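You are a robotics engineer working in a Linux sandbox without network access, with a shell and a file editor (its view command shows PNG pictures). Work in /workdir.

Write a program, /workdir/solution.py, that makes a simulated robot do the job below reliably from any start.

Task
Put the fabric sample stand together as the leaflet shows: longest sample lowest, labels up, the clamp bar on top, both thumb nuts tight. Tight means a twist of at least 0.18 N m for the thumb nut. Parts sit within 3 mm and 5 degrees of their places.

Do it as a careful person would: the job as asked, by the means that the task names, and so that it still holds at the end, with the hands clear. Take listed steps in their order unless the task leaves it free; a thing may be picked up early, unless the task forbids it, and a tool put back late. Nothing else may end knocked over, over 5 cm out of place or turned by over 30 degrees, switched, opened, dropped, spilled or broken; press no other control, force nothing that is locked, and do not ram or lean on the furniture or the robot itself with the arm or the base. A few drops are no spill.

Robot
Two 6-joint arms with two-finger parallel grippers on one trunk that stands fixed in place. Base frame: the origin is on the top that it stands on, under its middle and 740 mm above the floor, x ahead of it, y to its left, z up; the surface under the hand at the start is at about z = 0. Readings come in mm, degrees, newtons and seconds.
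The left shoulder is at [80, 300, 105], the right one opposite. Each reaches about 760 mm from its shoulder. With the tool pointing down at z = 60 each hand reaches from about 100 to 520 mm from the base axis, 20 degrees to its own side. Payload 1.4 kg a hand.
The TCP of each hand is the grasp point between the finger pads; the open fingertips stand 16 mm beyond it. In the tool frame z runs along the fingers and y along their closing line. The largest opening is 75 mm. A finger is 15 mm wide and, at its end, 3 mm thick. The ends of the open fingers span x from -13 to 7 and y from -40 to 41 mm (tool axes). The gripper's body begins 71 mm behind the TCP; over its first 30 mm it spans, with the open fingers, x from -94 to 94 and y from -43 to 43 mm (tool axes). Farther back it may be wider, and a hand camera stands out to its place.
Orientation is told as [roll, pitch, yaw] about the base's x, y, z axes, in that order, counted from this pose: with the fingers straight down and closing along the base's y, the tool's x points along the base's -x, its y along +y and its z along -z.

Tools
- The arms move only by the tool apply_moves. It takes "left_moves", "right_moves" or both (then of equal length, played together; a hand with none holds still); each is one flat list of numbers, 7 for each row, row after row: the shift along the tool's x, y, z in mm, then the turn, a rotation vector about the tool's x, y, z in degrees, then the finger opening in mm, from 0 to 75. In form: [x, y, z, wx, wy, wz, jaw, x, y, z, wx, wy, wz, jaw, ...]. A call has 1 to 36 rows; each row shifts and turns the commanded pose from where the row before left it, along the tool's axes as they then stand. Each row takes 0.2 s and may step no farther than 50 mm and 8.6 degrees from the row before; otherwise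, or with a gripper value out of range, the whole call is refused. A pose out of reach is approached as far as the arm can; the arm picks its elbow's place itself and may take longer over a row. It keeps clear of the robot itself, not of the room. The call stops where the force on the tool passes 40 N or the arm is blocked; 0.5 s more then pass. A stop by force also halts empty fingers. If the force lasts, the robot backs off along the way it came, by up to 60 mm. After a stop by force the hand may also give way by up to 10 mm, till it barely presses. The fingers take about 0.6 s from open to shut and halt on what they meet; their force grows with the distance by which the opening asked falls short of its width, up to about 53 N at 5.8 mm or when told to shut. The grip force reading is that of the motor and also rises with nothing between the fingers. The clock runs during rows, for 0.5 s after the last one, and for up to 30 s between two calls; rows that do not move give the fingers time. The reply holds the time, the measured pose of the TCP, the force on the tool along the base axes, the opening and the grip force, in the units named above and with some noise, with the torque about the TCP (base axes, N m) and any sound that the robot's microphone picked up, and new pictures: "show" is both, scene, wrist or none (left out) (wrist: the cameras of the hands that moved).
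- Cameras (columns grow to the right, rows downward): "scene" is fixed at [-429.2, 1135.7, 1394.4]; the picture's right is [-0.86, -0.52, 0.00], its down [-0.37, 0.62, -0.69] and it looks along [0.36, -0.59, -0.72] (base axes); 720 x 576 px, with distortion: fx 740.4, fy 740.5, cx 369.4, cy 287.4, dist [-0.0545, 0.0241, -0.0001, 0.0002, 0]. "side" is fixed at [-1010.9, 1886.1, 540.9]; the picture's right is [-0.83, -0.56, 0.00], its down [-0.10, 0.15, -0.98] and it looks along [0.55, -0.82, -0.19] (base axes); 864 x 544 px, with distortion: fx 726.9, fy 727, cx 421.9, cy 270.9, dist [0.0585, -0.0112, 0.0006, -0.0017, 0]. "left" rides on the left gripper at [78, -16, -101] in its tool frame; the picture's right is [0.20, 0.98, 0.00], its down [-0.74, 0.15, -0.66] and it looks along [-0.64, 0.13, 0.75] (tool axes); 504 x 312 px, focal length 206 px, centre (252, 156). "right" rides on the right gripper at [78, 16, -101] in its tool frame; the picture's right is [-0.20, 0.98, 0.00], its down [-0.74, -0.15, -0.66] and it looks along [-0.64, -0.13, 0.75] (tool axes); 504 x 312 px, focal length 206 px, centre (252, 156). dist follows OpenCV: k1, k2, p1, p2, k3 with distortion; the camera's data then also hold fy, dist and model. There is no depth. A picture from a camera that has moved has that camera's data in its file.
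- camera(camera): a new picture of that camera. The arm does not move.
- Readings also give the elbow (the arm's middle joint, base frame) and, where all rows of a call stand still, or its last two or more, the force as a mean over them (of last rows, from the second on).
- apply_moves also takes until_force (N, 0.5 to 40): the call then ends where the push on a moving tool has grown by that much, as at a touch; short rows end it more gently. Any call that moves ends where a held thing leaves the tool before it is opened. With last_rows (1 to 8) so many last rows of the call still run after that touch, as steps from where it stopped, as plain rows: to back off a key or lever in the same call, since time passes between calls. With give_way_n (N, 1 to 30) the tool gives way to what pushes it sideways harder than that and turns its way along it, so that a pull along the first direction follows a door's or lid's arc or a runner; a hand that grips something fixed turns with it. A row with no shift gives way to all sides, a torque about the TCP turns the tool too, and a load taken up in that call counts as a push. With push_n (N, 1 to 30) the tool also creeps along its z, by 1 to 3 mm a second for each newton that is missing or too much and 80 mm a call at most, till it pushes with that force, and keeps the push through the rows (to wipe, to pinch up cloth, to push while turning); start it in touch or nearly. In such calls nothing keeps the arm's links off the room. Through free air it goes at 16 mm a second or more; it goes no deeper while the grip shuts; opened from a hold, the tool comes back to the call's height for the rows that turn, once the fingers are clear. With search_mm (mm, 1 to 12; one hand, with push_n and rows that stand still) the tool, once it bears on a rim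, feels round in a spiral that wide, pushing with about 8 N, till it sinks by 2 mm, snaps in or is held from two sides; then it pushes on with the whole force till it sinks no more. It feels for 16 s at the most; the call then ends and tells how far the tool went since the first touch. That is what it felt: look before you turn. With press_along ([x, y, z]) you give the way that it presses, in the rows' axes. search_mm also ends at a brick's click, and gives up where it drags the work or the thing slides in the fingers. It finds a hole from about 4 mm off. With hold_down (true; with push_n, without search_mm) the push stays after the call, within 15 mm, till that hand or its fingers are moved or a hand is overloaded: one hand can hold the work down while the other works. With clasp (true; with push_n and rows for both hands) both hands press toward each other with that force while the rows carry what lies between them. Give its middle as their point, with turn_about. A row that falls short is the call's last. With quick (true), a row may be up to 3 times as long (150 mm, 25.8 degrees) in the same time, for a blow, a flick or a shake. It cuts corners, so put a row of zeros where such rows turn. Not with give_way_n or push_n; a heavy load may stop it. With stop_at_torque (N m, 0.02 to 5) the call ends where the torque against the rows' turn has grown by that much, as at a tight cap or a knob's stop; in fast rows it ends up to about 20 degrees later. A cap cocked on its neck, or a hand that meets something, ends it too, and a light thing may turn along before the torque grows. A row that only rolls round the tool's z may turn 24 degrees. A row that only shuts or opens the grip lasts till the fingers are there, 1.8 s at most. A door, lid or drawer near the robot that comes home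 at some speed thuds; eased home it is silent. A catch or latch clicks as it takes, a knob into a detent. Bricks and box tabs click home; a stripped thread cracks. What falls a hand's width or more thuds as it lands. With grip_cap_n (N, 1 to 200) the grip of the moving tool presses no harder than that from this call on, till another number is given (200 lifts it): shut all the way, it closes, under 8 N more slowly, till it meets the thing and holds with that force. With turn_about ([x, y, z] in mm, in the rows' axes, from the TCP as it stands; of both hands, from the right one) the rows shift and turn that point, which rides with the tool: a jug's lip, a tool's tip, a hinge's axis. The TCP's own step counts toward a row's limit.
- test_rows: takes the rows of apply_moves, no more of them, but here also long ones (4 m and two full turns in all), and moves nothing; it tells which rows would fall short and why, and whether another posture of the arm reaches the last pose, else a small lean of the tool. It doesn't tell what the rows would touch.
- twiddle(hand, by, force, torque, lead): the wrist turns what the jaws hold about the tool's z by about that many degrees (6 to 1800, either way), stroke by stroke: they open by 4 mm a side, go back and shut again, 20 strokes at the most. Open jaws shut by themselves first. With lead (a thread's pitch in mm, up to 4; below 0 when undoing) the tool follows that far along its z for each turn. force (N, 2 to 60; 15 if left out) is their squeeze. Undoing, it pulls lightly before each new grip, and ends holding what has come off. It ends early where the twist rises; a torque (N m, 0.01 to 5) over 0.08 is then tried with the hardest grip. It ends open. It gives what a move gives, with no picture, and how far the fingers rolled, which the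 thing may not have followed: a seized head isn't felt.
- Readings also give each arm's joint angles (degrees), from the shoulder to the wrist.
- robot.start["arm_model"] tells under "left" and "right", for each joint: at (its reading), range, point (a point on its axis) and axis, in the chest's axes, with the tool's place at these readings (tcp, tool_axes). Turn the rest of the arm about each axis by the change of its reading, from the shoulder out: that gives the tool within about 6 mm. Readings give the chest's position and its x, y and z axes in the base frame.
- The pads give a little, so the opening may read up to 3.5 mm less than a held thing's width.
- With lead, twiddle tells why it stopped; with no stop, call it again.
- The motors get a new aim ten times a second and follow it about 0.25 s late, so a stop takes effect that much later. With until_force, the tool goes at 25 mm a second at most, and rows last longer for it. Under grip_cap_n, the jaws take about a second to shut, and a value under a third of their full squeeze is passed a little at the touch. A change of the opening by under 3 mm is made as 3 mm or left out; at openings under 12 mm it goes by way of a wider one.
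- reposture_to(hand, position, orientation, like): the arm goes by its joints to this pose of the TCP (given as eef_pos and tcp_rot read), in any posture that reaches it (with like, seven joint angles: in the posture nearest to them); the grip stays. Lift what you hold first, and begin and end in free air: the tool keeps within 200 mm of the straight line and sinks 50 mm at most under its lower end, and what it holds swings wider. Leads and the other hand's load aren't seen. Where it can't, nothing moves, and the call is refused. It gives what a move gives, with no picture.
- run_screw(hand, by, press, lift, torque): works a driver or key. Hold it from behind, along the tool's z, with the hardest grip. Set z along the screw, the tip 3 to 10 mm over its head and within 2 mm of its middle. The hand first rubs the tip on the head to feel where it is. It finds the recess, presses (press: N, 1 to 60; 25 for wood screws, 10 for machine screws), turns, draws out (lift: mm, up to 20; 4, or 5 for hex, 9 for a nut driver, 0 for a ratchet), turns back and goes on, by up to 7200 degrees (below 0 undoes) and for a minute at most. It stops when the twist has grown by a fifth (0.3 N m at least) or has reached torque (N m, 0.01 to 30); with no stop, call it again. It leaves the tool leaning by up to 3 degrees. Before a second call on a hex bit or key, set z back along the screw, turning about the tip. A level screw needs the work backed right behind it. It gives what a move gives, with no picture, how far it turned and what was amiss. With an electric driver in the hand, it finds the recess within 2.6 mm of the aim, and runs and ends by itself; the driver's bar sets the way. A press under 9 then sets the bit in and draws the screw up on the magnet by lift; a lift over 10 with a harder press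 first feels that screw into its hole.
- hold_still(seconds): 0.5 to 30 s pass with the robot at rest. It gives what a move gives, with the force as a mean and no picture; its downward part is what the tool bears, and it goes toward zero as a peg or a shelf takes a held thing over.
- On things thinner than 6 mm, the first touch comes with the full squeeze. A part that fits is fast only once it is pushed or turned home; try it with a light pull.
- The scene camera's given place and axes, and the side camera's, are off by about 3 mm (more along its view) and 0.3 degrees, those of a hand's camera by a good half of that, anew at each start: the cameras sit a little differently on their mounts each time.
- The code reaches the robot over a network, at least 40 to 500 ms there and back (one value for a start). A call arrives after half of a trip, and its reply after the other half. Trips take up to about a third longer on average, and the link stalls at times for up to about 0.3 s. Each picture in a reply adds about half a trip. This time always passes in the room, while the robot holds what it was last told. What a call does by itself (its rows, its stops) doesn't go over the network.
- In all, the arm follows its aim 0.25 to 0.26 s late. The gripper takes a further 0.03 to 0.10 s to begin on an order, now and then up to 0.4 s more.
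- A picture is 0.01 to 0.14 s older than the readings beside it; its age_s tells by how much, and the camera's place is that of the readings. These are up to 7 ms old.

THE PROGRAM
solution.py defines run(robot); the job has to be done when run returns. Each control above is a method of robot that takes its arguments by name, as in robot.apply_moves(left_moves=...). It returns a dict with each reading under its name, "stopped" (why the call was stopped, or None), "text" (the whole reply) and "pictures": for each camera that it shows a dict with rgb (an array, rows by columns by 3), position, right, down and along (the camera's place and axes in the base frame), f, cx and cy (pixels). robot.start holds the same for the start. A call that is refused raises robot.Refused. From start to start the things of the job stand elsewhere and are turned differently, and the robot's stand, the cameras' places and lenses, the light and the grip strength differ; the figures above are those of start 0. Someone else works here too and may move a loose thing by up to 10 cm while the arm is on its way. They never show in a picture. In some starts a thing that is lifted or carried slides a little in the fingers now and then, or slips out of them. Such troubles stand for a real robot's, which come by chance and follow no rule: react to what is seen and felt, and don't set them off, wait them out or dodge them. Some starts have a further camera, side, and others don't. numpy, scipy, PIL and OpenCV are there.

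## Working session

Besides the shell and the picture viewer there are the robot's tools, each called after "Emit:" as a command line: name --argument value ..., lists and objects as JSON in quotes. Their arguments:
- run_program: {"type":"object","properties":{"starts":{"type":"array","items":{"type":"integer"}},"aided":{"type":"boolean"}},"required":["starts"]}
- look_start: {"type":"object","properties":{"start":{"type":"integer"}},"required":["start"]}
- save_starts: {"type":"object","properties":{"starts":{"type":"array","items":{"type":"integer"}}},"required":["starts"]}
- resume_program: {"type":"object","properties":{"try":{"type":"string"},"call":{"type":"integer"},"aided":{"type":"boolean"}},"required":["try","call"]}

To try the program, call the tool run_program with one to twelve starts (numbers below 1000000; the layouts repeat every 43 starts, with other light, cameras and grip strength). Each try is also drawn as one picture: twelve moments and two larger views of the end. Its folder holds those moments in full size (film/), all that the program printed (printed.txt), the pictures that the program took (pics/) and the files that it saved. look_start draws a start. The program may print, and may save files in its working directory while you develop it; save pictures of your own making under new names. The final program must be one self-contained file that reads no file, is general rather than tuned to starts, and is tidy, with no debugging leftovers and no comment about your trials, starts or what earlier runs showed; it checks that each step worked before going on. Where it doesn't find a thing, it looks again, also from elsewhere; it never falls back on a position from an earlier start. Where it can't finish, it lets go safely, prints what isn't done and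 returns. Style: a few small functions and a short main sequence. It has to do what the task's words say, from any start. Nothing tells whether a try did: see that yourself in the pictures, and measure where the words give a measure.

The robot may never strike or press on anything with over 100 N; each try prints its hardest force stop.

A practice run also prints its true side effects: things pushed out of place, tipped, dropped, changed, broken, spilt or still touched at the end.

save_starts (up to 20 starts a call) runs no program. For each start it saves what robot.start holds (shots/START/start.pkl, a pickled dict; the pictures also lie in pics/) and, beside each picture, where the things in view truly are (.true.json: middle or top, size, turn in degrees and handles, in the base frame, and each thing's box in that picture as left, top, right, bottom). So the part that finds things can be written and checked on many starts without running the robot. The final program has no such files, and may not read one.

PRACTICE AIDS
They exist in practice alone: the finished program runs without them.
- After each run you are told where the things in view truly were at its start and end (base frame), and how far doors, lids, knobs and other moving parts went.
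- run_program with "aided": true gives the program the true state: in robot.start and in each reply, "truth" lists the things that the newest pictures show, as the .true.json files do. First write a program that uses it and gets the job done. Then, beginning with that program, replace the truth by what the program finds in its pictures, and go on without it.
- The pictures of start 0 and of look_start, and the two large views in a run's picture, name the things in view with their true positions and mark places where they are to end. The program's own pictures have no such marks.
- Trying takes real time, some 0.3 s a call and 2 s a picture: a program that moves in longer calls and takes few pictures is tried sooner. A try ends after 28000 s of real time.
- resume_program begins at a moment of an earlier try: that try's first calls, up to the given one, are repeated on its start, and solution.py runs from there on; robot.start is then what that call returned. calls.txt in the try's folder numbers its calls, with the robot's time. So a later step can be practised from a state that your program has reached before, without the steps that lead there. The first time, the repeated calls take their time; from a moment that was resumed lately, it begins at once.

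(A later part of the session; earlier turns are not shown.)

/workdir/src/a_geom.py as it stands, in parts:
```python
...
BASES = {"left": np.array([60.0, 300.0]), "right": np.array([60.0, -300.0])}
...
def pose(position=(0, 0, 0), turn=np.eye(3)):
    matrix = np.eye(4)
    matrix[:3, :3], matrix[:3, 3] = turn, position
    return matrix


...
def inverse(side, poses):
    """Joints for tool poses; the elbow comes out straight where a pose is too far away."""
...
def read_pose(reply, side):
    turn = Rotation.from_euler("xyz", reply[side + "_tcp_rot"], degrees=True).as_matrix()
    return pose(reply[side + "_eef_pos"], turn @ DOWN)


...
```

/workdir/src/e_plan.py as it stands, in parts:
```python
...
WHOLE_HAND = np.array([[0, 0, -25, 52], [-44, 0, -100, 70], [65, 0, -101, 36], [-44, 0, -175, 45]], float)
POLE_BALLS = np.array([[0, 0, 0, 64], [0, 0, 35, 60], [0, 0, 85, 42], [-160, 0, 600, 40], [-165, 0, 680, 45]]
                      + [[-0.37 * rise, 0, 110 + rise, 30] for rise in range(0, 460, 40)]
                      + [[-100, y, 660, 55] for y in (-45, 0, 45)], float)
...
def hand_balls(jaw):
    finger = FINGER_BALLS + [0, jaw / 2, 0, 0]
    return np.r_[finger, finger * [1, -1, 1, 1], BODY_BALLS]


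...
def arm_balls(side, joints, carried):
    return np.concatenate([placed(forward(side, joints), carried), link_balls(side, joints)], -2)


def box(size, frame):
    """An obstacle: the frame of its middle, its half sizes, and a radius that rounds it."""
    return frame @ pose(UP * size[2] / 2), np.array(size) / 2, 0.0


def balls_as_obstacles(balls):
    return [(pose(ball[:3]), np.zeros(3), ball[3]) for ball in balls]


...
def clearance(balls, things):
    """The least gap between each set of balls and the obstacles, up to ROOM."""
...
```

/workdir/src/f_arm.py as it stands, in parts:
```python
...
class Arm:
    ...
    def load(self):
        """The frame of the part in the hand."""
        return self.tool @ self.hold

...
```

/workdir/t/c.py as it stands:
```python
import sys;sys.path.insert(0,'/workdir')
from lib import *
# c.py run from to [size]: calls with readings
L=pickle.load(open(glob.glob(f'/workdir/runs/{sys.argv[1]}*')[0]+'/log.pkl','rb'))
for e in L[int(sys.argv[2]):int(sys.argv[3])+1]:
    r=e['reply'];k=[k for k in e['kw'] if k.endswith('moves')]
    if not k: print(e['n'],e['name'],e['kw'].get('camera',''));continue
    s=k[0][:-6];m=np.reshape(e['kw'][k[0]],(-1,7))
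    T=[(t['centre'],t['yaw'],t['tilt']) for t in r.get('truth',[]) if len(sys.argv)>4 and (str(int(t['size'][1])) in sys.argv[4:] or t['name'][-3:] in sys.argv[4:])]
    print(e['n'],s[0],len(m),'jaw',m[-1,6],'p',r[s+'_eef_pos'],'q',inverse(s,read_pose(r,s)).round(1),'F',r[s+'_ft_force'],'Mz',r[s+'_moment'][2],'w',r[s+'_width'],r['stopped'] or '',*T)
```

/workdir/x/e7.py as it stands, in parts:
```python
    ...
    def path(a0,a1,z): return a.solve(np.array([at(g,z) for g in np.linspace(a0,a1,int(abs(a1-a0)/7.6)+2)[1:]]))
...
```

Emit:
run_program --starts '[216,217,218,219,221,222,223,225,233,237,249,255]' --aided true

```text
start 216: the program ran to its end; ended at 944 s after 606 calls; force stops 0; side effects: samples nut is still touched; picture: runs/029_start216/film.png
truly, at the start (base frame, mm): fabric sample middle [307.0, -271.0, 4.0], turned -85.0 degrees; fabric sample middle [313.0, 112.0, 4.0], turned -84.0 degrees; fabric sample middle [296.0, 357.0, 4.0], turned -126.0 degrees; fabric sample middle [466.0, -163.0, 4.0], turned 105.0 degrees; fabric sample middle [429.0, 213.0, 4.0], turned -80.0 degrees; fabric sample middle [154.0, -409.0, 4.0], turned -164.0 degrees; fabric sample middle [508.0, -434.0, 4.0], turned 69.0 degrees; clamp bar middle [276.0, -180.0, 5.0], turned 106.0 degrees; thumb nut middle [102.0, 182.0, 9.0], turned 171.0 degrees; thumb nut middle [502.0, 55.0, 9.0], turned 63.0 degrees; sample stand foot middle [365.0, -30.0, 49.0], turned -90.0 degrees; sample stand leaflet middle [686.0, -22.0, 133.0], turned -89.0 degrees
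truly, at the end (base frame, mm): fabric sample middle [362.0, -28.0, 24.0], turned -89.0 degrees; fabric sample middle [373.0, -29.0, 32.0], turned -89.0 degrees; fabric sample middle [384.0, -29.0, 40.0], turned -89.0 degrees; fabric sample middle [394.0, -28.0, 48.0], turned -90.0 degrees; fabric sample middle [404.0, -28.0, 56.0], turned -89.0 degrees; fabric sample middle [415.0, -28.0, 64.0], turned -90.0 degrees; fabric sample middle [426.0, -28.0, 72.0], turned -90.0 degrees; clamp bar middle [436.0, -29.0, 81.0], turned 90.0 degrees; thumb nut middle [102.0, 180.0, 9.0], turned 171.0 degrees; thumb nut middle [466.0, -28.0, 94.0], turned 21.0 degrees; sample stand foot middle [366.0, -29.0, 49.0], turned -90.0 degrees
the right arm was stopped
the second thumb nut isn't where it was
the right arm was stopped
the left arm was stopped
the second thumb nut isn't where it was
the right arm was stopped
the right arm was stopped
Not finished: the right arm can't get free. Still to be fitted: second thumb nut
the right arm was stopped

start 217: the program ran to its end; ended at 1316 s after 748 calls; force stops 0; side effects: none; picture: runs/029_start217/film.png
truly, at the start (base frame, mm): fabric sample middle [395.0, -393.0, 4.0], turned 170.0 degrees; fabric sample middle [278.0, 117.0, 4.0], turned -94.0 degrees; fabric sample middle [262.0, 373.0, 4.0], turned 62.0 degrees; fabric sample middle [386.0, -183.0, 4.0], turned 92.0 degrees; fabric sample middle [437.0, 216.0, 4.0], turned -86.0 degrees; fabric sample middle [521.0, -422.0, 4.0], turned 17.0 degrees; fabric sample middle [219.0, -351.0, 4.0], turned -12.0 degrees; clamp bar middle [212.0, -185.0, 5.0], turned -21.0 degrees; thumb nut middle [421.0, 308.0, 9.0], turned -23.0 degrees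; thumb nut middle [536.0, 94.0, 9.0], turned 48.0 degrees; sample stand foot middle [365.0, -30.0, 49.0], turned -90.0 degrees; sample stand leaflet middle [678.0, -54.0, 133.0], turned -91.0 degrees
truly, at the end (base frame, mm): fabric sample middle [363.0, -30.0, 24.0], turned -89.0 degrees; fabric sample middle [373.0, -29.0, 32.0], turned -89.0 degrees; fabric sample middle [384.0, -28.0, 40.0], turned -90.0 degrees; fabric sample middle [395.0, -29.0, 48.0], turned -89.0 degrees; fabric sample middle [405.0, -28.0, 56.0], turned -89.0 degrees; fabric sample middle [416.0, -28.0, 64.0], turned -89.0 degrees; fabric sample middle [426.0, -28.0, 72.0], turned -89.0 degrees; clamp bar middle [438.0, -28.0, 81.0], turned 91.0 degrees; thumb nut middle [408.0, -28.0, 94.0], turned -116.0 degrees; thumb nut middle [466.0, -28.0, 94.0], turned -12.0 degrees; sample stand foot middle [366.0, -29.0, 49.0], turned -89.0 degrees
the right arm was stopped
The stand is put together and both thumb nuts are tight.

start 218: the program ran to its end; ended at 1212 s after 625 calls; force stops 0; side effects: none; picture: runs/029_start218/film.png
truly, at the start (base frame, mm): fabric sample middle [422.0, -200.0, 4.0], turned -98.0 degrees; fabric sample middle [189.0, 145.0, 4.0], turned -93.0 degrees; fabric sample middle [245.0, 302.0, 4.0], turned -140.0 degrees; fabric sample middle [342.0, -105.0, 4.0], turned -88.0 degrees; fabric sample middle [417.0, 147.0, 4.0], turned -100.0 degrees; fabric sample middle [427.0, -401.0, 4.0], turned 22.0 degrees; fabric sample middle [263.0, -410.0, 4.0], turned -86.0 degrees; clamp bar middle [172.0, -148.0, 5.0], turned -172.0 degrees; thumb nut middle [152.0, 38.0, 9.0], turned -137.0 degrees; thumb nut middle [504.0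, -120.0, 9.0], turned 152.0 degrees; sample stand foot middle [365.0, 20.0, 49.0], turned -90.0 degrees; sample stand leaflet middle [674.0, 47.0, 133.0], turned -87.0 degrees
truly, at the end (base frame, mm): fabric sample middle [361.0, 20.0, 24.0], turned -90.0 degrees; fabric sample middle [372.0, 20.0, 32.0], turned -90.0 degrees; fabric sample middle [382.0, 20.0, 40.0], turned -90.0 degrees; fabric sample middle [394.0, 19.0, 48.0], turned -89.0 degrees; fabric sample middle [403.0, 19.0, 56.0], turned -90.0 degrees; fabric sample middle [414.0, 20.0, 64.0], turned -89.0 degrees; fabric sample middle [425.0, 20.0, 72.0], turned -89.0 degrees; clamp bar middle [436.0, 20.0, 81.0], turned -89.0 degrees; thumb nut middle [407.0, 20.0, 94.0], turned -163.0 degrees; thumb nut middle [465.0, 20.0, 94.0], turned 125.0 degrees; sample stand foot middle [365.0, 20.0, 49.0], turned -90.0 degrees; sample stand leaflet middle [674.0, 47.0, 133.0], turned -87.0 degrees
The stand is put together and both thumb nuts are tight.

start 219: the program ran to its end; ended at 1133 s after 655 calls; force stops 0; side effects: none; picture: runs/029_start219/film.png
truly, at the start (base frame, mm): fabric sample middle [292.0, -218.0, 4.0], turned -89.0 degrees; fabric sample middle [136.0, 149.0, 4.0], turned 79.0 degrees; fabric sample middle [258.0, 335.0, 4.0], turned -90.0 degrees; fabric sample middle [388.0, -83.0, 4.0], turned -97.0 degrees; fabric sample middle [329.0, 253.0, 4.0], turned -95.0 degrees; fabric sample middle [325.0, -292.0, 4.0], turned -95.0 degrees; fabric sample middle [331.0, -396.0, 4.0], turned 93.0 degrees; clamp bar middle [95.0, -54.0, 5.0], turned -1.0 degrees; thumb nut middle [330.0, 145.0, 9.0], turned -65.0 degrees; thumb nut middle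 [384.0, 406.0, 9.0], turned 31.0 degrees; sample stand foot middle [315.0, 20.0, 49.0], turned -90.0 degrees; sample stand leaflet middle [605.0, 20.0, 133.0], turned -91.0 degrees
truly, at the end (base frame, mm): fabric sample middle [313.0, 21.0, 24.0], turned -89.0 degrees; fabric sample middle [323.0, 21.0, 32.0], turned -89.0 degrees; fabric sample middle [334.0, 22.0, 40.0], turned -90.0 degrees; fabric sample middle [344.0, 21.0, 48.0], turned -89.0 degrees; fabric sample middle [354.0, 21.0, 56.0], turned -89.0 degrees; fabric sample middle [366.0, 21.0, 64.0], turned -89.0 degrees; fabric sample middle [376.0, 22.0, 72.0], turned -90.0 degrees; clamp bar middle [388.0, 22.0, 81.0], turned -88.0 degrees; thumb nut middle [358.0, 22.0, 94.0], turned -135.0 degrees; thumb nut middle [416.0, 22.0, 94.0], turned -56.0 degrees; sample stand foot middle [316.0, 21.0, 49.0], turned -90.0 degrees; sample stand leaflet middle [605.0, 20.0, 133.0], turned -91.0 degrees
the right arm was stopped
the green sample isn't where it was
The stand is put together and both thumb nuts are tight.

start 221: the program ran to its end; ended at 1945 s after 1256 calls; force stops 0; side effects: none; picture: runs/029_start221/film.png
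truly, at the start (base frame, mm): fabric sample middle [361.0, -299.0, 4.0], turned -89.0 degrees; fabric sample middle [383.0, 54.0, 4.0], turned -88.0 degrees; fabric sample middle [513.0, 312.0, 4.0], turned 63.0 degrees; fabric sample middle [393.0, -211.0, 4.0], turned -80.0 degrees; fabric sample middle [351.0, 159.0, 4.0], turned -64.0 degrees; fabric sample middle [274.0, -522.0, 4.0], turned -38.0 degrees; fabric sample middle [268.0, -390.0, 4.0], turned -72.0 degrees; clamp bar middle [198.0, -199.0, 5.0], turned -133.0 degrees; thumb nut middle [185.0, 24.0, 9.0], turned 148.0 degrees; thumb nut middle [190.0, -95.0, 9.0], turned 14.0 degrees; sample stand foot middle [365.0, -80.0, 49.0], turned -90.0 degrees; sample stand leaflet middle [656.0, 4.0, 133.0], turned -87.0 degrees; model tree middle [340.0, 720.0, 32.0], turned -90.0 degrees; model trunk middle [475.0, 720.0, 16.0], turned -90.0 degrees
truly, at the end (base frame, mm): fabric sample middle [361.0, -80.0, 24.0], turned -89.0 degrees; fabric sample middle [371.0, -80.0, 32.0], turned -89.0 degrees; fabric sample middle [382.0, -79.0, 40.0], turned -89.0 degrees; fabric sample middle [393.0, -79.0, 48.0], turned -90.0 degrees; fabric sample middle [402.0, -79.0, 56.0], turned -89.0 degrees; fabric sample middle [413.0, -79.0, 64.0], turned -89.0 degrees; fabric sample middle [423.0, -79.0, 72.0], turned -89.0 degrees; clamp bar middle [436.0, -79.0, 81.0], turned -88.0 degrees; thumb nut middle [464.0, -79.0, 94.0], turned 56.0 degrees; thumb nut middle [389.0, -250.0, 9.0], turned 13.0 degrees; sample stand foot middle [364.0, -79.0, 49.0], turned -90.0 degrees; model armchair middle [255.0, 720.0, 26.0], turned -90.0 degrees; model tree middle [340.0, 720.0, 32.0], turned -90.0 degrees
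the navy sample has been moved
the foot isn't where it was
Not finished: the second thumb nut can't be fitted. Still to be fitted: second thumb nut

start 222: the program ran to its end; ended at 1404 s after 744 calls; force stops 0; side effects: none; picture: runs/029_start222/film.png
truly, at the start (base frame, mm): fabric sample middle [190.0, -147.0, 4.0], turned -89.0 degrees; fabric sample middle [273.0, 266.0, 4.0], turned 90.0 degrees; fabric sample middle [257.0, 465.0, 4.0], turned -47.0 degrees; fabric sample middle [418.0, -52.0, 4.0], turned -87.0 degrees; fabric sample middle [513.0, 455.0, 4.0], turned -70.0 degrees; fabric sample middle [485.0, -213.0, 4.0], turned 118.0 degrees; fabric sample middle [256.0, -310.0, 4.0], turned 140.0 degrees; clamp bar middle [214.0, -16.0, 5.0], turned 57.0 degrees; thumb nut middle [163.0, 118.0, 9.0], turned -151.0 degrees; thumb nut middle [372.0, 31.0, 9.0], turned 133.0 degrees; sample stand foot middle [365.0, 120.0, 49.0], turned -90.0 degrees; sample stand leaflet middle [670.0, 106.0, 133.0], turned -95.0 degrees
truly, at the end (base frame, mm): fabric sample middle [363.0, 124.0, 24.0], turned -90.0 degrees; fabric sample middle [373.0, 123.0, 32.0], turned -89.0 degrees; fabric sample middle [384.0, 123.0, 40.0], turned -89.0 degrees; fabric sample middle [394.0, 122.0, 48.0], turned -88.0 degrees; fabric sample middle [405.0, 123.0, 56.0], turned -89.0 degrees; fabric sample middle [415.0, 123.0, 64.0], turned -89.0 degrees; fabric sample middle [426.0, 123.0, 72.0], turned -89.0 degrees; clamp bar middle [438.0, 123.0, 81.0], turned 92.0 degrees; thumb nut middle [466.0, 124.0, 94.0], turned -155.0 degrees; thumb nut middle [408.0, 123.0, 94.0], turned 90.0 degrees; sample stand foot middle [366.0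, 122.0, 49.0], turned -89.0 degrees; sample stand leaflet middle [670.0, 106.0, 133.0], turned -95.0 degrees
the navy sample sticks on the posts
the left arm was stopped
The stand is put together and both thumb nuts are tight.

start 223: the program ran to its end; ended at 1141 s after 691 calls; force stops 0; side effects: none; picture: runs/029_start223/film.png
truly, at the start (base frame, mm): fabric sample middle [399.0, -424.0, 4.0], turned 116.0 degrees; fabric sample middle [344.0, 152.0, 4.0], turned 78.0 degrees; fabric sample middle [204.0, 367.0, 4.0], turned 16.0 degrees; fabric sample middle [418.0, -86.0, 4.0], turned -88.0 degrees; fabric sample middle [430.0, 248.0, 4.0], turned -85.0 degrees; fabric sample middle [465.0, -267.0, 4.0], turned 53.0 degrees; fabric sample middle [227.0, -398.0, 4.0], turned -172.0 degrees; clamp bar middle [275.0, -204.0, 5.0], turned 38.0 degrees; thumb nut middle [173.0, 100.0, 9.0], turned -120.0 degrees; thumb nut middle [495.0, 178.0, 9.0], turned -96.0 degrees; sample stand foot middle [365.0, 20.0, 49.0], turned -90.0 degrees; sample stand leaflet middle [667.0, 52.0, 133.0], turned -86.0 degrees
truly, at the end (base frame, mm): fabric sample middle [362.0, 20.0, 24.0], turned -90.0 degrees; fabric sample middle [372.0, 20.0, 32.0], turned -90.0 degrees; fabric sample middle [382.0, 19.0, 40.0], turned -90.0 degrees; fabric sample middle [393.0, 19.0, 48.0], turned -89.0 degrees; fabric sample middle [403.0, 20.0, 56.0], turned -90.0 degrees; fabric sample middle [414.0, 19.0, 64.0], turned -89.0 degrees; fabric sample middle [424.0, 19.0, 72.0], turned -89.0 degrees; clamp bar middle [436.0, 19.0, 81.0], turned -89.0 degrees; thumb nut middle [465.0, 19.0, 94.0], turned 156.0 degrees; thumb nut middle [407.0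, 20.0, 94.0], turned 168.0 degrees; sample stand foot middle [365.0, 20.0, 49.0], turned -90.0 degrees
the left arm has no free way
the left arm has no free way
The stand is put together and both thumb nuts are tight.

start 225: the program ran to its end; ended at 1205 s after 710 calls; force stops 0; side effects: none; picture: runs/029_start225/film.png
truly, at the start (base frame, mm): fabric sample middle [340.0, -314.0, 4.0], turned -88.0 degrees; fabric sample middle [269.0, 79.0, 4.0], turned 90.0 degrees; fabric sample middle [322.0, 241.0, 4.0], turned -90.0 degrees; fabric sample middle [451.0, -210.0, 4.0], turned -101.0 degrees; fabric sample middle [421.0, 150.0, 4.0], turned -91.0 degrees; fabric sample middle [464.0, -417.0, 4.0], turned -105.0 degrees; fabric sample middle [171.0, -424.0, 4.0], turned 39.0 degrees; clamp bar middle [229.0, -207.0, 5.0], turned 145.0 degrees; thumb nut middle [300.0, 177.0, 9.0], turned 134.0 degrees; thumb nut middle [295.0, 307.0, 9.0], turned -93.0 degrees; sample stand foot middle [365.0, -80.0, 49.0], turned -90.0 degrees; sample stand leaflet middle [682.0, -27.0, 133.0], turned -90.0 degrees; model tree middle [340.0, 720.0, 32.0], turned -90.0 degrees; model trunk middle [475.0, 720.0, 16.0], turned -90.0 degrees
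truly, at the end (base frame, mm): fabric sample middle [360.0, -80.0, 24.0], turned -89.0 degrees; fabric sample middle [371.0, -80.0, 32.0], turned -90.0 degrees; fabric sample middle [382.0, -80.0, 40.0], turned -89.0 degrees; fabric sample middle [391.0, -79.0, 48.0], turned -90.0 degrees; fabric sample middle [403.0, -79.0, 56.0], turned -89.0 degrees; fabric sample middle [413.0, -79.0, 64.0], turned -90.0 degrees; fabric sample middle [423.0, -79.0, 72.0], turned -89.0 degrees; clamp bar middle [434.0, -79.0, 81.0], turned 91.0 degrees; thumb nut middle [464.0, -79.0, 94.0], turned 19.0 degrees; thumb nut middle [406.0, -79.0, 94.0], turned -140.0 degrees; sample stand foot middle [364.0, -79.0, 49.0], turned -90.0 degrees; model tree middle [340.0, 720.0, 32.0], turned -90.0 degrees; model armchair middle [255.0, 720.0, 26.0], turned -90.0 degrees
the right arm was stopped
the right arm has no free way
The stand is put together and both thumb nuts are tight.

start 233: the program ran to its end; ended at 1399 s after 780 calls; force stops 0; side effects: none; picture: runs/029_start233/film.png
truly, at the start (base frame, mm): fabric sample middle [577.0, -300.0, 4.0], turned -43.0 degrees; fabric sample middle [335.0, 10.0, 4.0], turned -34.0 degrees; fabric sample middle [191.0, 181.0, 4.0], turned 107.0 degrees; fabric sample middle [528.0, -171.0, 4.0], turned -51.0 degrees; fabric sample middle [264.0, 79.0, 4.0], turned -40.0 degrees; fabric sample middle [771.0, -252.0, 4.0], turned 117.0 degrees; fabric sample middle [349.0, -549.0, 4.0], turned -20.0 degrees; thumb nut middle [148.0, -143.0, 9.0], turned 100.0 degrees; thumb nut middle [175.0, -42.0, 9.0], turned -142.0 degrees; sample stand foot middle [385.0, -152.0, 49.0], turned -45.0 degrees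; sample stand leaflet middle [561.0, 125.0, 133.0], turned -44.0 degrees
truly, at the end (base frame, mm): fabric sample middle [382.0, -154.0, 24.0], turned -45.0 degrees; fabric sample middle [391.0, -147.0, 32.0], turned -44.0 degrees; fabric sample middle [399.0, -140.0, 40.0], turned -44.0 degrees; fabric sample middle [165.0, 99.0, 4.0], turned -29.0 degrees; fabric sample middle [264.0, 79.0, 4.0], turned -40.0 degrees; fabric sample middle [771.0, -252.0, 4.0], turned 117.0 degrees; fabric sample middle [349.0, -549.0, 4.0], turned -20.0 degrees; clamp bar middle [254.0, -346.0, 5.0], turned -159.0 degrees; thumb nut middle [148.0, -143.0, 9.0], turned 100.0 degrees; thumb nut middle [175.0, -42.0, 9.0], turned -142.0 degrees; sample stand foot middle [385.0, -152.0, 49.0], turned -45.0 degrees; sample stand leaflet middle [561.0, 125.0, 133.0], turned -44.0 degrees; model trunk middle [-103.0, 491.0, 16.0], turned -45.0 degrees
the fingers didn't close on the green sample as they should
the foot isn't where it was
Not finished: the yellow sample can't be fitted. Still to be fitted: yellow sample, red sample, beige sample, grey sample, clamp bar, first thumb nut, second thumb nut

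start 237: the program ran to its end; ended at 1613 s after 783 calls; force stops 0; side effects: none; picture: runs/029_start237/film.png
truly, at the start (base frame, mm): fabric sample middle [315.0, -418.0, 4.0], turned -78.0 degrees; fabric sample middle [326.0, -56.0, 4.0], turned 83.0 degrees; fabric sample middle [167.0, 62.0, 4.0], turned 109.0 degrees; fabric sample middle [414.0, -301.0, 4.0], turned 79.0 degrees; fabric sample middle [422.0, 85.0, 4.0], turned -82.0 degrees; fabric sample middle [521.0, -565.0, 4.0], turned 138.0 degrees; fabric sample middle [246.0, -608.0, 4.0], turned -119.0 degrees; clamp bar middle [238.0, -312.0, 5.0], turned -81.0 degrees; thumb nut middle [148.0, -74.0, 9.0], turned -166.0 degrees; thumb nut middle [490.0, -93.0, 9.0], turned -127.0 degrees; sample stand foot middle [365.0, -180.0, 49.0], turned -90.0 degrees; sample stand leaflet middle [670.0, -216.0, 133.0], turned -95.0 degrees; model trunk middle [475.0, 620.0, 16.0], turned -90.0 degrees
truly, at the end (base frame, mm): fabric sample middle [360.0, -178.0, 24.0], turned -89.0 degrees; fabric sample middle [372.0, -178.0, 32.0], turned -89.0 degrees; fabric sample middle [382.0, -178.0, 40.0], turned -90.0 degrees; fabric sample middle [393.0, -177.0, 48.0], turned -90.0 degrees; fabric sample middle [403.0, -178.0, 56.0], turned -91.0 degrees; fabric sample middle [413.0, -178.0, 64.0], turned -89.0 degrees; fabric sample middle [425.0, -178.0, 72.0], turned -89.0 degrees; clamp bar middle [435.0, -178.0, 81.0], turned -90.0 degrees; thumb nut middle [464.0, -178.0, 94.0], turned 74.0 degrees; thumb nut middle [406.0, -178.0, 94.0], turned -134.0 degrees; sample stand foot middle [364.0, -178.0, 49.0], turned -89.0 degrees; sample stand leaflet middle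 [670.0, -216.0, 133.0], turned -95.0 degrees
the navy sample sticks on the posts
the beige sample has been moved
the right arm was stopped
The stand is put together and both thumb nuts are tight.

start 249: the program ran to its end; ended at 1563 s after 822 calls; force stops 1, the hardest at 42 N; side effects: none; picture: runs/029_start249/film.png
truly, at the start (base frame, mm): fabric sample middle [543.0, -311.0, 4.0], turned -45.0 degrees; fabric sample middle [214.0, -127.0, 4.0], turned 138.0 degrees; fabric sample middle [141.0, 204.0, 4.0], turned 143.0 degrees; fabric sample middle [513.0, -209.0, 4.0], turned -50.0 degrees; fabric sample middle [221.0, 53.0, 4.0], turned -73.0 degrees; fabric sample middle [805.0, -216.0, 4.0], turned 179.0 degrees; fabric sample middle [296.0, -477.0, 4.0], turned 45.0 degrees; clamp bar middle [661.0, -429.0, 5.0], turned 172.0 degrees; thumb nut middle [95.0, -51.0, 9.0], turned 113.0 degrees; thumb nut middle [329.0, 16.0, 9.0], turned 79.0 degrees; sample stand leaflet middle [586.0, 71.0, 133.0], turned -42.0 degrees; sample stand foot middle [385.0, -152.0, 49.0], turned -45.0 degrees
truly, at the end (base frame, mm): fabric sample middle [384.0, -154.0, 24.0], turned -44.0 degrees; fabric sample middle [391.0, -148.0, 32.0], turned -44.0 degrees; fabric sample middle [398.0, -140.0, 40.0], turned -45.0 degrees; fabric sample middle [217.0, -73.0, 4.0], turned -50.0 degrees; fabric sample middle [221.0, 53.0, 4.0], turned -73.0 degrees; fabric sample middle [805.0, -216.0, 4.0], turned 179.0 degrees; fabric sample middle [296.0, -477.0, 4.0], turned 45.0 degrees; clamp bar middle [661.0, -429.0, 5.0], turned 172.0 degrees; thumb nut middle [95.0, -51.0, 9.0], turned 113.0 degrees; thumb nut middle [329.0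, 16.0, 9.0], turned 79.0 degrees; sample stand foot middle [385.0, -152.0, 49.0], turned -45.0 degrees; sample stand leaflet middle [586.0, 71.0, 133.0], turned -42.0 degrees
the left arm was stopped
the left arm was stopped
the left arm was stopped
the foot isn't where it was
Not finished: the yellow sample can't be fitted. Still to be fitted: yellow sample, red sample, beige sample, grey sample, clamp bar, first thumb nut, second thumb nut

start 255: the program ran to its end; ended at 255 s after 136 calls; force stops 0; side effects: none; picture: runs/029_start255/film.png
truly, at the start (base frame, mm): fabric sample middle [628.0, -226.0, 4.0], turned 136.0 degrees; fabric sample middle [281.0, -5.0, 4.0], turned -42.0 degrees; fabric sample middle [130.0, 158.0, 4.0], turned -22.0 degrees; fabric sample middle [539.0, -135.0, 4.0], turned -27.0 degrees; fabric sample middle [253.0, 80.0, 4.0], turned -46.0 degrees; fabric sample middle [781.0, -271.0, 4.0], turned 36.0 degrees; fabric sample middle [440.0, -470.0, 4.0], turned -131.0 degrees; clamp bar middle [254.0, -250.0, 5.0], turned -51.0 degrees; thumb nut middle [199.0, -172.0, 9.0], turned -51.0 degrees; thumb nut middle [397.0, 139.0, 9.0], turned 58.0 degrees; sample stand foot middle [385.0, -81.0, 49.0], turned -45.0 degrees; sample stand leaflet middle [607.0, 141.0, 133.0], turned -45.0 degrees
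truly, at the end (base frame, mm): fabric sample middle [383.0, -83.0, 24.0], turned -45.0 degrees; fabric sample middle [391.0, -76.0, 32.0], turned -45.0 degrees; fabric sample middle [130.0, 158.0, 4.0], turned -22.0 degrees; fabric sample middle [539.0, -135.0, 4.0], turned -27.0 degrees; fabric sample middle [253.0, 80.0, 4.0], turned -46.0 degrees; fabric sample middle [781.0, -271.0, 4.0], turned 36.0 degrees; fabric sample middle [440.0, -470.0, 4.0], turned -131.0 degrees; clamp bar middle [254.0, -250.0, 5.0], turned -51.0 degrees; thumb nut middle [199.0, -172.0, 9.0], turned -51.0 degrees; thumb nut middle [397.0, 139.0, 9.0], turned 58.0 degrees; sample stand foot middle [385.0, -81.0, 49.0], turned -45.0 degrees; sample stand leaflet middle [607.0, 141.0, 133.0], turned -45.0 degrees
the right arm was stopped
the right arm was stopped
the right arm was stopped
Not finished: the right arm can't get free. Still to be fitted: green sample, yellow sample, red sample, beige sample, grey sample, clamp bar, first thumb nut, second thumb nut
```

```bash
cd /workdir; for d in runs/029*; do echo "== $d $(tail -1 $d/dbg.txt | cut -c1-40)"; grep -h "STOP\|REPLACE\|HELD-BAD\|TROUBLE" $d/dbg.txt | grep -v "arm was stopped" | sed 's/the commanded pose is now the measured one//; s/approached as far as the arm can//' | cut -c1-190 | head -14; done
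```

```text
== runs/029_start216 [606] END t=1461 clock 943.5 [('left', a
[465] STOP None right hand out of reach, : row 2 (row 2: the arm would meet the robot's body; short by 31.0 mm and 1.0 degrees) right joints allow a turn about the tool's z of: [140.0, -90.0
[471] TROUBLE the second thumb nut isn't where it was
[520] STOP None right hand out of reach, : row 2 (row 2: the arm would meet the robot's body; short by 30.0 mm and 2.0 degrees) right joints allow a turn about the tool's z of: [140.0, -90.0
[527] STOP None left hand out of reach, : row 2 (row 2: the arm would meet the robot's body; short by 8.0 mm and 0.0 degrees) left joints allow a turn about the tool's z of: [30.0, 0.0]
[535] TROUBLE the second thumb nut isn't where it was
[588] STOP None right hand out of reach, : row 2 (row 2: the arm would meet the robot's body; short by 34.0 mm and 1.0 degrees) right joints allow a turn about the tool's z of: [130.0, -110.
[599] STOP None right hand out of reach, : row 3 (row 3: the arm would meet the robot's body; short by 8.0 mm and 0.0 degrees) right joints allow a turn about the tool's z of: [10.0, 0.0]
[600] STOP None right hand out of reach, : row 1 (row 1: the arm would meet the robot's body; short by 13.0 mm and 1.0 degrees) right joints allow a turn about the tool's z of: [10.0, 0.0]
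[601] STOP None right hand out of reach, : row 1 (row 1: the arm would meet the robot's body; short by 14.0 mm and 1.0 degrees) right joints allow a turn about the tool's z of: [10.0, 0.0]
[602] STOP None right hand out of reach, : row 1 (row 1: the arm would meet the robot's body; short by 14.0 mm and 1.0 degrees) right joints allow a turn about the tool's z of: [10.0, 0.0]
[602] TROUBLE the right arm can't get free
[603] STOP None right hand out of reach, : row 1 (row 1: the arm would meet the robot's body; short by 43.0 mm and 1.0 degrees) right joints allow a turn about the tool's z of: [10.0, 0.0]
[604] STOP None right hand out of reach, : row 1 (row 1: the arm would meet the robot's body; short by 13.0 mm and 1.0 degrees) right joints allow a turn about the tool's z of: [10.0, 0.0]
[605] STOP None right hand out of reach, : row 1 (row 1: the arm would meet the robot's body; short by 14.0 mm and 1.0 degrees) right joints allow a turn about the tool's z of: [10.0, 0.0]
== runs/029_start217 [748] END t=2121 clock 1316.2 [('left', 
[243] STOP None right hand out of reach, : row 2 (row 2: the arm would meet the robot's body; short by 4.0 mm and 0.0 degrees) right joints allow a turn about the tool's z of: [0.0, -80.0]
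== runs/029_start218 [625] END t=2009 clock 1211.9 [('left', 
[14]   REPLACE first thumb nut [ 357.3 -156.    -0. ]
== runs/029_start219 [655] END t=1861 clock 1132.6 [('left', 
[51] STOP None right hand out of reach, : row 3 (row 3: the arm would meet the robot's body; short by 4.0 mm and 0.0 degrees) right joints allow a turn about the tool's z of: [10.0, 0.0]
[80] TROUBLE the green sample isn't where it was
== runs/029_start221 [1256] END t=2330 clock 1944.9 [('left',
[27]   REPLACE navy sample [ 49.9 -12.8   1.2]
[27] TROUBLE the navy sample has been moved
[439] TROUBLE the foot isn't where it was
[1255] TROUBLE the second thumb nut can't be fitted
== runs/029_start222 [744] END t=2196 clock 1404.2 [('left', 
[52] TROUBLE the navy sample sticks on the posts
[162] STOP stopped in row 14 (left hand): the held thing left the tool;  left joints allow a turn about the tool's z of: [140.0, -110.0] stopped in row 14 (left hand): the held thing left th
== runs/029_start223 [691] END t=1920 clock 1140.8 [('left', 
[253] TROUBLE the left arm has no free way
[263] TROUBLE the left arm has no free way
== runs/029_start225 [710] END t=2131 clock 1204.9 [('left', 
[55] STOP None right hand out of reach, : row 11 (row 11: joint 4 at its end (1 is at the shoulder); short by 10.0 mm and 8.0 degrees) right joints allow a turn about the tool's z of: [10.0,
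[271] TROUBLE the right arm has no free way
== runs/029_start233 [780] END t=1498 clock 1398.4 [('left', 
[114]   HELD-BAD d [ 3.2 -0.1 -0.7  0.1  0.9 -0.4] [41.  1.] holes 2 tip [14.6  0.2  2.8] load [141.7  77.7  -0.7  79.3] [([144.0, 75.0, 4.0], -11.0, 0)]
[114] TROUBLE the fingers didn't close on the green sample as they should
[152] TROUBLE the foot isn't where it was
[779] TROUBLE the yellow sample can't be fitted
== runs/029_start237 [783] END t=2458 clock 1612.5 [('left', 
[121] TROUBLE the navy sample sticks on the posts
[306] TROUBLE the beige sample has been moved
[359] STOP None right hand out of reach, : row 2 (row 2: the arm would meet the robot's body; short by 9.0 mm and 0.0 degrees) right joints allow a turn about the tool's z of: [0.0, -110.0]
== runs/029_start249 [822] END t=1650 clock 1563.0 [('left', 
[129] STOP stopped in row 6 (left hand): the force on the tool passed its limit at 42 N (the readings are from after the stop) (hand on the robot's body);  left joints allow a turn about the
[134] STOP None left hand out of reach, : row 2 (row 2: the arm would meet the robot's body; short by 28.0 mm and 3.0 degrees) left joints allow a turn about the tool's z of: [70.0, -10.0] s
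[137] STOP None left hand out of reach, : row 12 (row 12: the arm would meet the robot's body; short by 1.0 mm and 8.0 degrees) left joints allow a turn about the tool's z of: [0.0, -40.0] s
[138] STOP None left hand out of reach, : row 6 (row 6: the arm would meet the robot's body; short by 6.0 mm and 7.0 degrees) left joints allow a turn about the tool's z of: [0.0, -60.0] sto
[194] TROUBLE the foot isn't where it was
[821] TROUBLE the yellow sample can't be fitted
== runs/029_start255 [136] END t=321 clock 255.3 [('left', ar
[21]   REPLACE beige sample [ 244.2 -259.    61.9]
[117] STOP None right hand out of reach, : row 5 (row 5: the arm would meet the robot's body; short by 5.0 mm and 1.0 degrees) right joints allow a turn about the tool's z of: [110.0, 0.0]
[125] STOP None right hand out of reach, : row 5 (row 5: the arm would meet the robot's body; short by 4.0 mm and 0.0 degrees) right joints allow a turn about the tool's z of: [110.0, -130.0
[132] STOP None right hand out of reach, : row 4 (row 4: the arm would meet the robot's body; short by 4.0 mm and 1.0 degrees) right joints allow a turn about the tool's z of: [100.0, 0.0]
[133] STOP None right hand out of reach, : row 2 (row 2: the arm would meet the robot's body; short by 6.0 mm and 0.0 degrees) right joints allow a turn about the tool's z of: [0.0, 0.0]
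[134] STOP None right hand out of reach, : row 1 (row 1: the arm would meet the robot's body; short by 11.0 mm and 1.0 degrees) right joints allow a turn about the tool's z of: [0.0, 0.0]
[135] STOP None right hand out of reach, : row 1 (row 1: the arm would meet the robot's body; short by 12.0 mm and 1.0 degrees) right joints allow a turn about the tool's z of: [0.0, 0.0]
[135] TROUBLE the right arm can't get free
```

```bash
cd /workdir && export OMP_NUM_THREADS=1 OPENBLAS_NUM_THREADS=1 && cat > t/body.py <<'EOF'
import sys;sys.path.insert(0,'/workdir')
from lib import *
import re
np.set_printoptions(precision=0)
for d in sorted(glob.glob(f'runs/{sys.argv[1]}*')):
    L=pickle.load(open(d+'/log.pkl','rb'));last=-9
    for i,e in enumerate(L):
        t=e['reply']['text']
        if "robot's body" in t or 'at its end' in t:
            if e['n']-last>2:
                side='left' if 'left_moves' in e['kw'] else 'right';o='left' if side=='right' else 'right'
                r=e['reply'];T=read_pose(r,side);q=inverse(side,T);qo=inverse(o,read_pose(r,o))
                prev=[x for x in L[:i] if side+'_eef_pos' in x['reply']][-1]['reply']
                B=arm_balls(side,q,hand_balls(r[side+'_width']))
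                g1=clearance(B,balls_as_obstacles(POLE_BALLS));g2=clearance(B,balls_as_obstacles(arm_balls(o,qo,WHOLE_HAND)))
                g3=clearance(B,[box((90, 90, 150), pose((*b, 0))) for b in BASES.values()])
                print(d[-3:],e['n'],side[0],'rows',len(e['kw'][side+'_moves'])//7,'from',inverse(side,read_pose(prev,side)),'q',q,'tcp',T[:3,3],'gap pole/other/base',round(g1),round(g2),round(g3),re.findall(r'row (\d+)',t)[:1],re.findall(r'short by (.*?) deg',t)[:1])
            last=e['n']
EOF
python3 t/body.py 029
```

```text
216 465 r rows 5 from [84. 31. 70. 51. 12. 22.] q [83. 32. 75. 45. 12. 22.] tcp [ 97. 185.  81.] gap pole/other/base 30 30 30 ['2'] ['31.0 mm and 1.0']
216 520 r rows 5 from [83. 31. 70. 51. 12. 22.] q [83. 32. 76. 45. 12. 22.] tcp [100. 185.  81.] gap pole/other/base 30 30 30 ['2'] ['30.0 mm and 2.0']
216 527 l rows 5 from [-80. -40. 135.  77.  22.  62.] q [-79. -41. 146.  67.  23.  61.] tcp [111. 193.  58.] gap pole/other/base 30 30 -1 ['2'] ['8.0 mm and 0.0']
216 588 r rows 5 from [85. 35. 64. 57.  4.  7.] q [85. 35. 68. 51.  4.  7.] tcp [ 96. 187.  88.] gap pole/other/base 30 28 30 ['2'] ['34.0 mm and 1.0']
216 599 r rows 7 from [78. 35. 87. 34. 33. 53.] q [78. 35. 86. 35. 33. 54.] tcp [103. 184.  24.] gap pole/other/base 30 30 28 ['3'] ['8.0 mm and 0.0']
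217 243 r rows 5 from [ 30. -35. 132.  64.  12.  34.] q [ 30. -34. 144.  53.  12.  34.] tcp [ 191. -210.   53.] gap pole/other/base 30 30 8 ['2'] ['4.0 mm and 0.0']
219 51 r rows 6 from [80. 44. 63. 73. 20. 90.] q [80. 44. 64. 71. 20. 90.] tcp [124. 154.  32.] gap pole/other/base 30 22 30 ['3'] ['4.0 mm and 0.0']
225 55 r rows 27 from [ 32.  27.  69.  73.  -6. -28.] q [46. 31. 60. 87.  3. 31.] tcp [332. -42. 146.] gap pole/other/base 30 30 30 ['11'] ['10.0 mm and 8.0']
237 359 r rows 5 from [ -2. -22. 125.  67.   0.  13.] q [ -2. -20. 135.  57.   1.  13.] tcp [ 226. -314.   60.] gap pole/other/base 30 30 8 ['2'] ['9.0 mm and 0.0']
249 129 l rows 6 from [-87. -21. 134.  66.  -1. -37.] q [-86. -21. 133.  67.  -2. -38.] tcp [ 92. 158.  72.] gap pole/other/base 30 30 17 ['6'] []
249 134 l rows 5 from [ -7. -40. 134.  77.  -0.  63.] q [ -7. -35. 140.  71.  -0.  63.] tcp [172. 246.  78.] gap pole/other/base 30 30 11 ['2'] ['28.0 mm and 3.0']
249 137 l rows 25 from [ -7. -45. 135.  76.  -1.  62.] q [-37. -42. 135.  75.  -2.   8.] tcp [132. 230. 106.] gap pole/other/base 30 30 18 ['12'] ['1.0 mm and 8.0']
255 117 r rows 6 from [ 81.  42.  64.  59.  -3. -12.] q [ 81.  42.  67.  56.  -3. -13.] tcp [131. 164.  37.] gap pole/other/base 30 18 11 ['5'] ['5.0 mm and 1.0']
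255 125 r rows 6 from [ 82.  35.  78.  51.  -3. -12.] q [ 82.  35.  80.  49.  -2. -12.] tcp [119. 143.  29.] gap pole/other/base 26 30 30 ['5'] ['4.0 mm and 0.0']
255 132 r rows 6 from [ 81.  36.  75.  40.  -6. -11.] q [ 81.  36.  77.  38.  -6. -13.] tcp [144. 196.  51.] gap pole/other/base 30 25 9 ['4'] ['4.0 mm and 1.0']
```

```bash
cd /workdir && awk -F'[][]' '$2>=112 && $2<=196' runs/029_start249/dbg.txt | cut -c1-210 | sed 's/left joints allow.*//' | head -50; ls runs/029_start249/film | head -20
```

```text
[114]   tap [0. 0.] [ -1.   -0.3 -10.3] hov z 7.8 rot [-1.3  2.3  0.1] F [-1.8, -1.3, 1.2]
[114]  threaded right teal sample [-0.4  0.  -0.5] q [27.3 21.9 82.1 65.1  4.9 18. ] load [ 389.5 -146.9   90.4   45.3] [([391.0, -148.0, 94.0], -45.0, 2)]
[120]  let go [ 390.6 -147.8   28.7   45.6] [ 389.7 -146.9   27.8   45.1] [([391.0, -148.0, 33.0], -44.0, 1)]
[120]   open M [-0.16, 0.23, -0.05] [0.8, 1.1, 3.2] 48.8
[122] PLAN t=311 green sample [ 140.   204.3    0.  -127. ] ('lay', 'left', 3.9, array([ 55.2,   0. ,   0. , 180. ]), 0, array([240., -50.,   0.,   0.]))
[126]   obs left dcam 0.6 0.1 foot gree red  firs | lost 
[128]   obs left dcam 0.8 0.3 foot gree red  | lost 
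[129] STOP stopped in row 6 (left hand): the force on the tool passed its limit at 42 N (the readings are from after the stop) (hand on the robot's body); the commanded pose is now the measured one left joints 
[129] TROUBLE the left arm was stopped
[131] PLAN t=328 green sample [ 140.   204.5    0.  -127. ] ('lay', 'left', 4.1, array([-55.2,   0. ,   0. ,  -0. ]), 0, array([190., -75.,   0.,  40.]))
[133]   obs left dcam 0.5 0.2 gree | lost 
[134] STOP None left hand out of reach, approached as far as the arm can: row 2 (row 2: the arm would meet the robot's body; short by 28.0 mm and 3.0 degrees) 
[134] TROUBLE the left arm was stopped
[136] PLAN t=338 green sample [ 140.1  204.6    0.  -127. ] ('lay', 'left', 5.2, array([ -6.1,   0. ,   0. , 180. ]), 0, array([265., -50.,   0.,   0.]))
[137] STOP None left hand out of reach, approached as far as the arm can: row 12 (row 12: the arm would meet the robot's body; short by 1.0 mm and 8.0 degrees) 
[137] TROUBLE the left arm was stopped
[138] STOP None left hand out of reach, approached as far as the arm can: row 6 (row 6: the arm would meet the robot's body; short by 6.0 mm and 7.0 degrees) 
[138] TROUBLE the left arm was stopped
[140] PLAN t=346 green sample [ 140.1  204.6    0.  -127. ] ('lay', 'left', 5.2, array([ 79.7,   0. ,   0. , 180. ]), 0, array([190., 125.,   0.,  20.]))
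[142]   obs left dcam 0.6 0.2 foot gree red  | lost 
[144]   obs left dcam 0.6 0.1 foot gree red  | lost 
[145]  over [-0.8  0.1 14.1  0.2 -0.1  0.2] [ 140.   204.7    0.  -127. ] [([141.0, 204.0, 4.0], 143.0, 0)]
[147]   grip 48.8 53.8 tip [ 91.7 143.7  -0.1] F [-4.4, -0.6, 7.6] M [0.0, 0.0, -0.07]
[148]   held d [-1.2 -0.   0.3  0.2 -0.3  0. ] [26.  1.] holes 2 tip [79.9 -0.1 -0.6] load [ 139.2  206.8    0.3 -126.9] [([139.0, 206.0, 4.0], 142.0, 0)]
[151]   held d [-0.3  0.9 -0.4 -0.7 -0.6 -0.7] [26.  1.] holes 2 tip [80.1  0.  -1. ] load [189.1 125.   38.3  19.5] [([190.0, 125.0, 42.0], -70.0, 1)]
[151]   obs left dcam 0.3 0.1 red  firs | lost 
[153]  let go [189.6 123.8   0.5  20.5] [189.6 123.8   0.5  20.5] [([190.0, 123.0, 5.0], -69.0, 1)]
[153]   open M [0.05, -0.16, -0.03] [-1.2, 0.3, 7.0] 48.8
[155] PLAN t=376 green sample [189.6 123.8   0.   20.5] ('mount', 'right', 0.4, array([ 18.4,   0. ,   0. , 180. ]), 15, array([18. ,  0. , 35.8,  0. ]))
[159]   obs right dcam 1.2 0.2 foot gree red  firs | lost 
[161]   obs right dcam 1.2 0.3 foot gree red  firs | lost 
[162]  over [ 0.4 -1.  12.7 -0.3  0.2 -0.1] [190.  123.7   0.   20.7] [([190.0, 123.0, 4.0], -69.0, 0)]
[164]   grip 48.8 54.1 tip [206.7 130.8   1.8] F [1.0, 0.5, 6.6] M [-0.06, 0.01, -0.03]
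[165]   held d [-0.4  0.4 -1.2 -0.2  0.5  0.2] [42.  1.] holes 2 tip [18.6 -0.4  3. ] load [189.3 124.5  -1.2  20.9] [([190.0, 123.0, 4.0], -69.0, 0)]
[168]   obs right dcam 0.4 0.1 foot yell red  firs | lost 
[171]   tap [-4.3  4.2] [-3.2  3.9 -1.8] hov z 10.7 rot [-0.8  1.4 -0. ] F [-4.3, -1.1, 4.6]
[173]   tap [0. 0.] [ -0.4   1.1 -11.3] hov z 10.0 rot [-1.2  2.6  0. ] F [-0.6, -0.4, 1.2]
[173]  threaded right green sample [ 0.2  1.2 -1.8] q [27.1 21.6 82.8 64.3  5.4 17.6] load [ 397.3 -138.1   89.2   45.2] [([398.0, -140.0, 94.0], -45.0, 2)]
[177]  let go [ 397.6 -137.4   35.6   45.1] [ 397.1 -139.2   35.8   45.1] [([398.0, -140.0, 41.0], -45.0, 1)]
[177]   open M [-0.19, 0.26, 0.02] [0.4, 0.0, 2.5] 48.8
[179] PLAN t=421 yellow sample [ 512.9 -208.4    0.    40.2] ('mount', 'right', 0.2, array([  6.3,   0. ,   0. , 180. ]), 15, array([28.5,  0. , 43.8,  0. ]))
[181]   obs right dcam 0.9 0.2 foot yell beig clam | lost 
[183]   obs right dcam 0.4 0.1 foot yell | lost 
[184]  over [ 0.6 -1.1 14.  -0.1 -0.1 -0.2] [ 512.9 -208.3    0.    40.2] [([513.0, -209.0, 4.0], -50.0, 0)]
[186]   grip 48.8 53.8 tip [ 517.8 -203.2    1.6] F [0.8, -0.5, 5.6] M [0.01, 0.14, -0.01]
[187]   held d [-1.6  0.6 -1.6  0.4 -0.2  0.1] [42.  1.] holes 2 tip [ 8.4 -0.5  2.8] load [ 511.2 -208.6   -1.6   40.3] [([513.0, -208.0, 4.0], -50.0, 0)]
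[190]   obs right dcam 0.3 0.2 red  firs | lost 
[192]   obs right dcam 0.1 0.0 red  firs | lost 
[194]   obs right dcam 0.2 0.0 red  firs | lost 
[194] TROUBLE the foot isn't where it was
00_0s.png
01_957s.png
02_1182s.png
03_1269s.png
04_1323s.png
05_1378s.png
06_1429s.png
07_1454s.png
08_1474s.png
09_1507s.png
10_1548s.png
11_1563s.png
```

```bash
cd /workdir && export OMP_NUM_THREADS=1 && python3 - <<'EOF'
import cv2,numpy as np
a=cv2.imread('shots/34/pics/000_scene.png')
import glob
print(glob.glob('shots/34/pics/*'))
s=cv2.imread('start0/pics/000_side.png')
b=cv2.imread('runs/029_start249/d0128.jpg')
a=cv2.resize(a[200:500,150:600],None,fx=2.08,fy=2.08,interpolation=cv2.INTER_CUBIC)[:624]
cv2.imwrite('v/m.png',np.hstack([a,b[:,100:900]]))
EOF
python3 t/c.py 029_start249 127 130 | cut -c1-250
```

```text
['shots/34/pics/000_scene.png', 'shots/34/pics/000_left.json', 'shots/34/pics/000_left.png', 'shots/34/pics/000_side.true.json', 'shots/34/pics/000_scene.json', 'shots/34/pics/000_scene.true.json', 'shots/34/pics/000_right.true.json', 'shots/34/pics/000_right.png', 'shots/34/pics/000_left.true.json', 'shots/34/pics/000_side.json', 'shots/34/pics/000_right.json', 'shots/34/pics/000_side.png']
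127 l 5 jaw 68.0 p [91.6, 159.9, 70.3] q [-86.6 -21.  133.9  66.5  -1.1 -36.9] F [-0.5, -3.0, 26.4] Mz 0.01 w 67.0 
128 camera left
129 l 6 jaw 68.0 p [91.5, 158.0, 72.4] q [-86.5 -21.1 133.4  66.7  -1.5 -38.1] F [0.2, -1.0, 9.7] Mz 0.07 w 67.0 stopped in row 6 (left hand): the force on the tool passed its limit at 42 N (the readings are from after the stop) (hand on the robot's 
130 l 6 jaw 68.0 p [92.4, 161.0, 107.7] q [-86.1 -21.5 125.7  75.8  -1.5 -38.1] F [-0.4, 0.1, -0.8] Mz 0.01 w 67.0 
```

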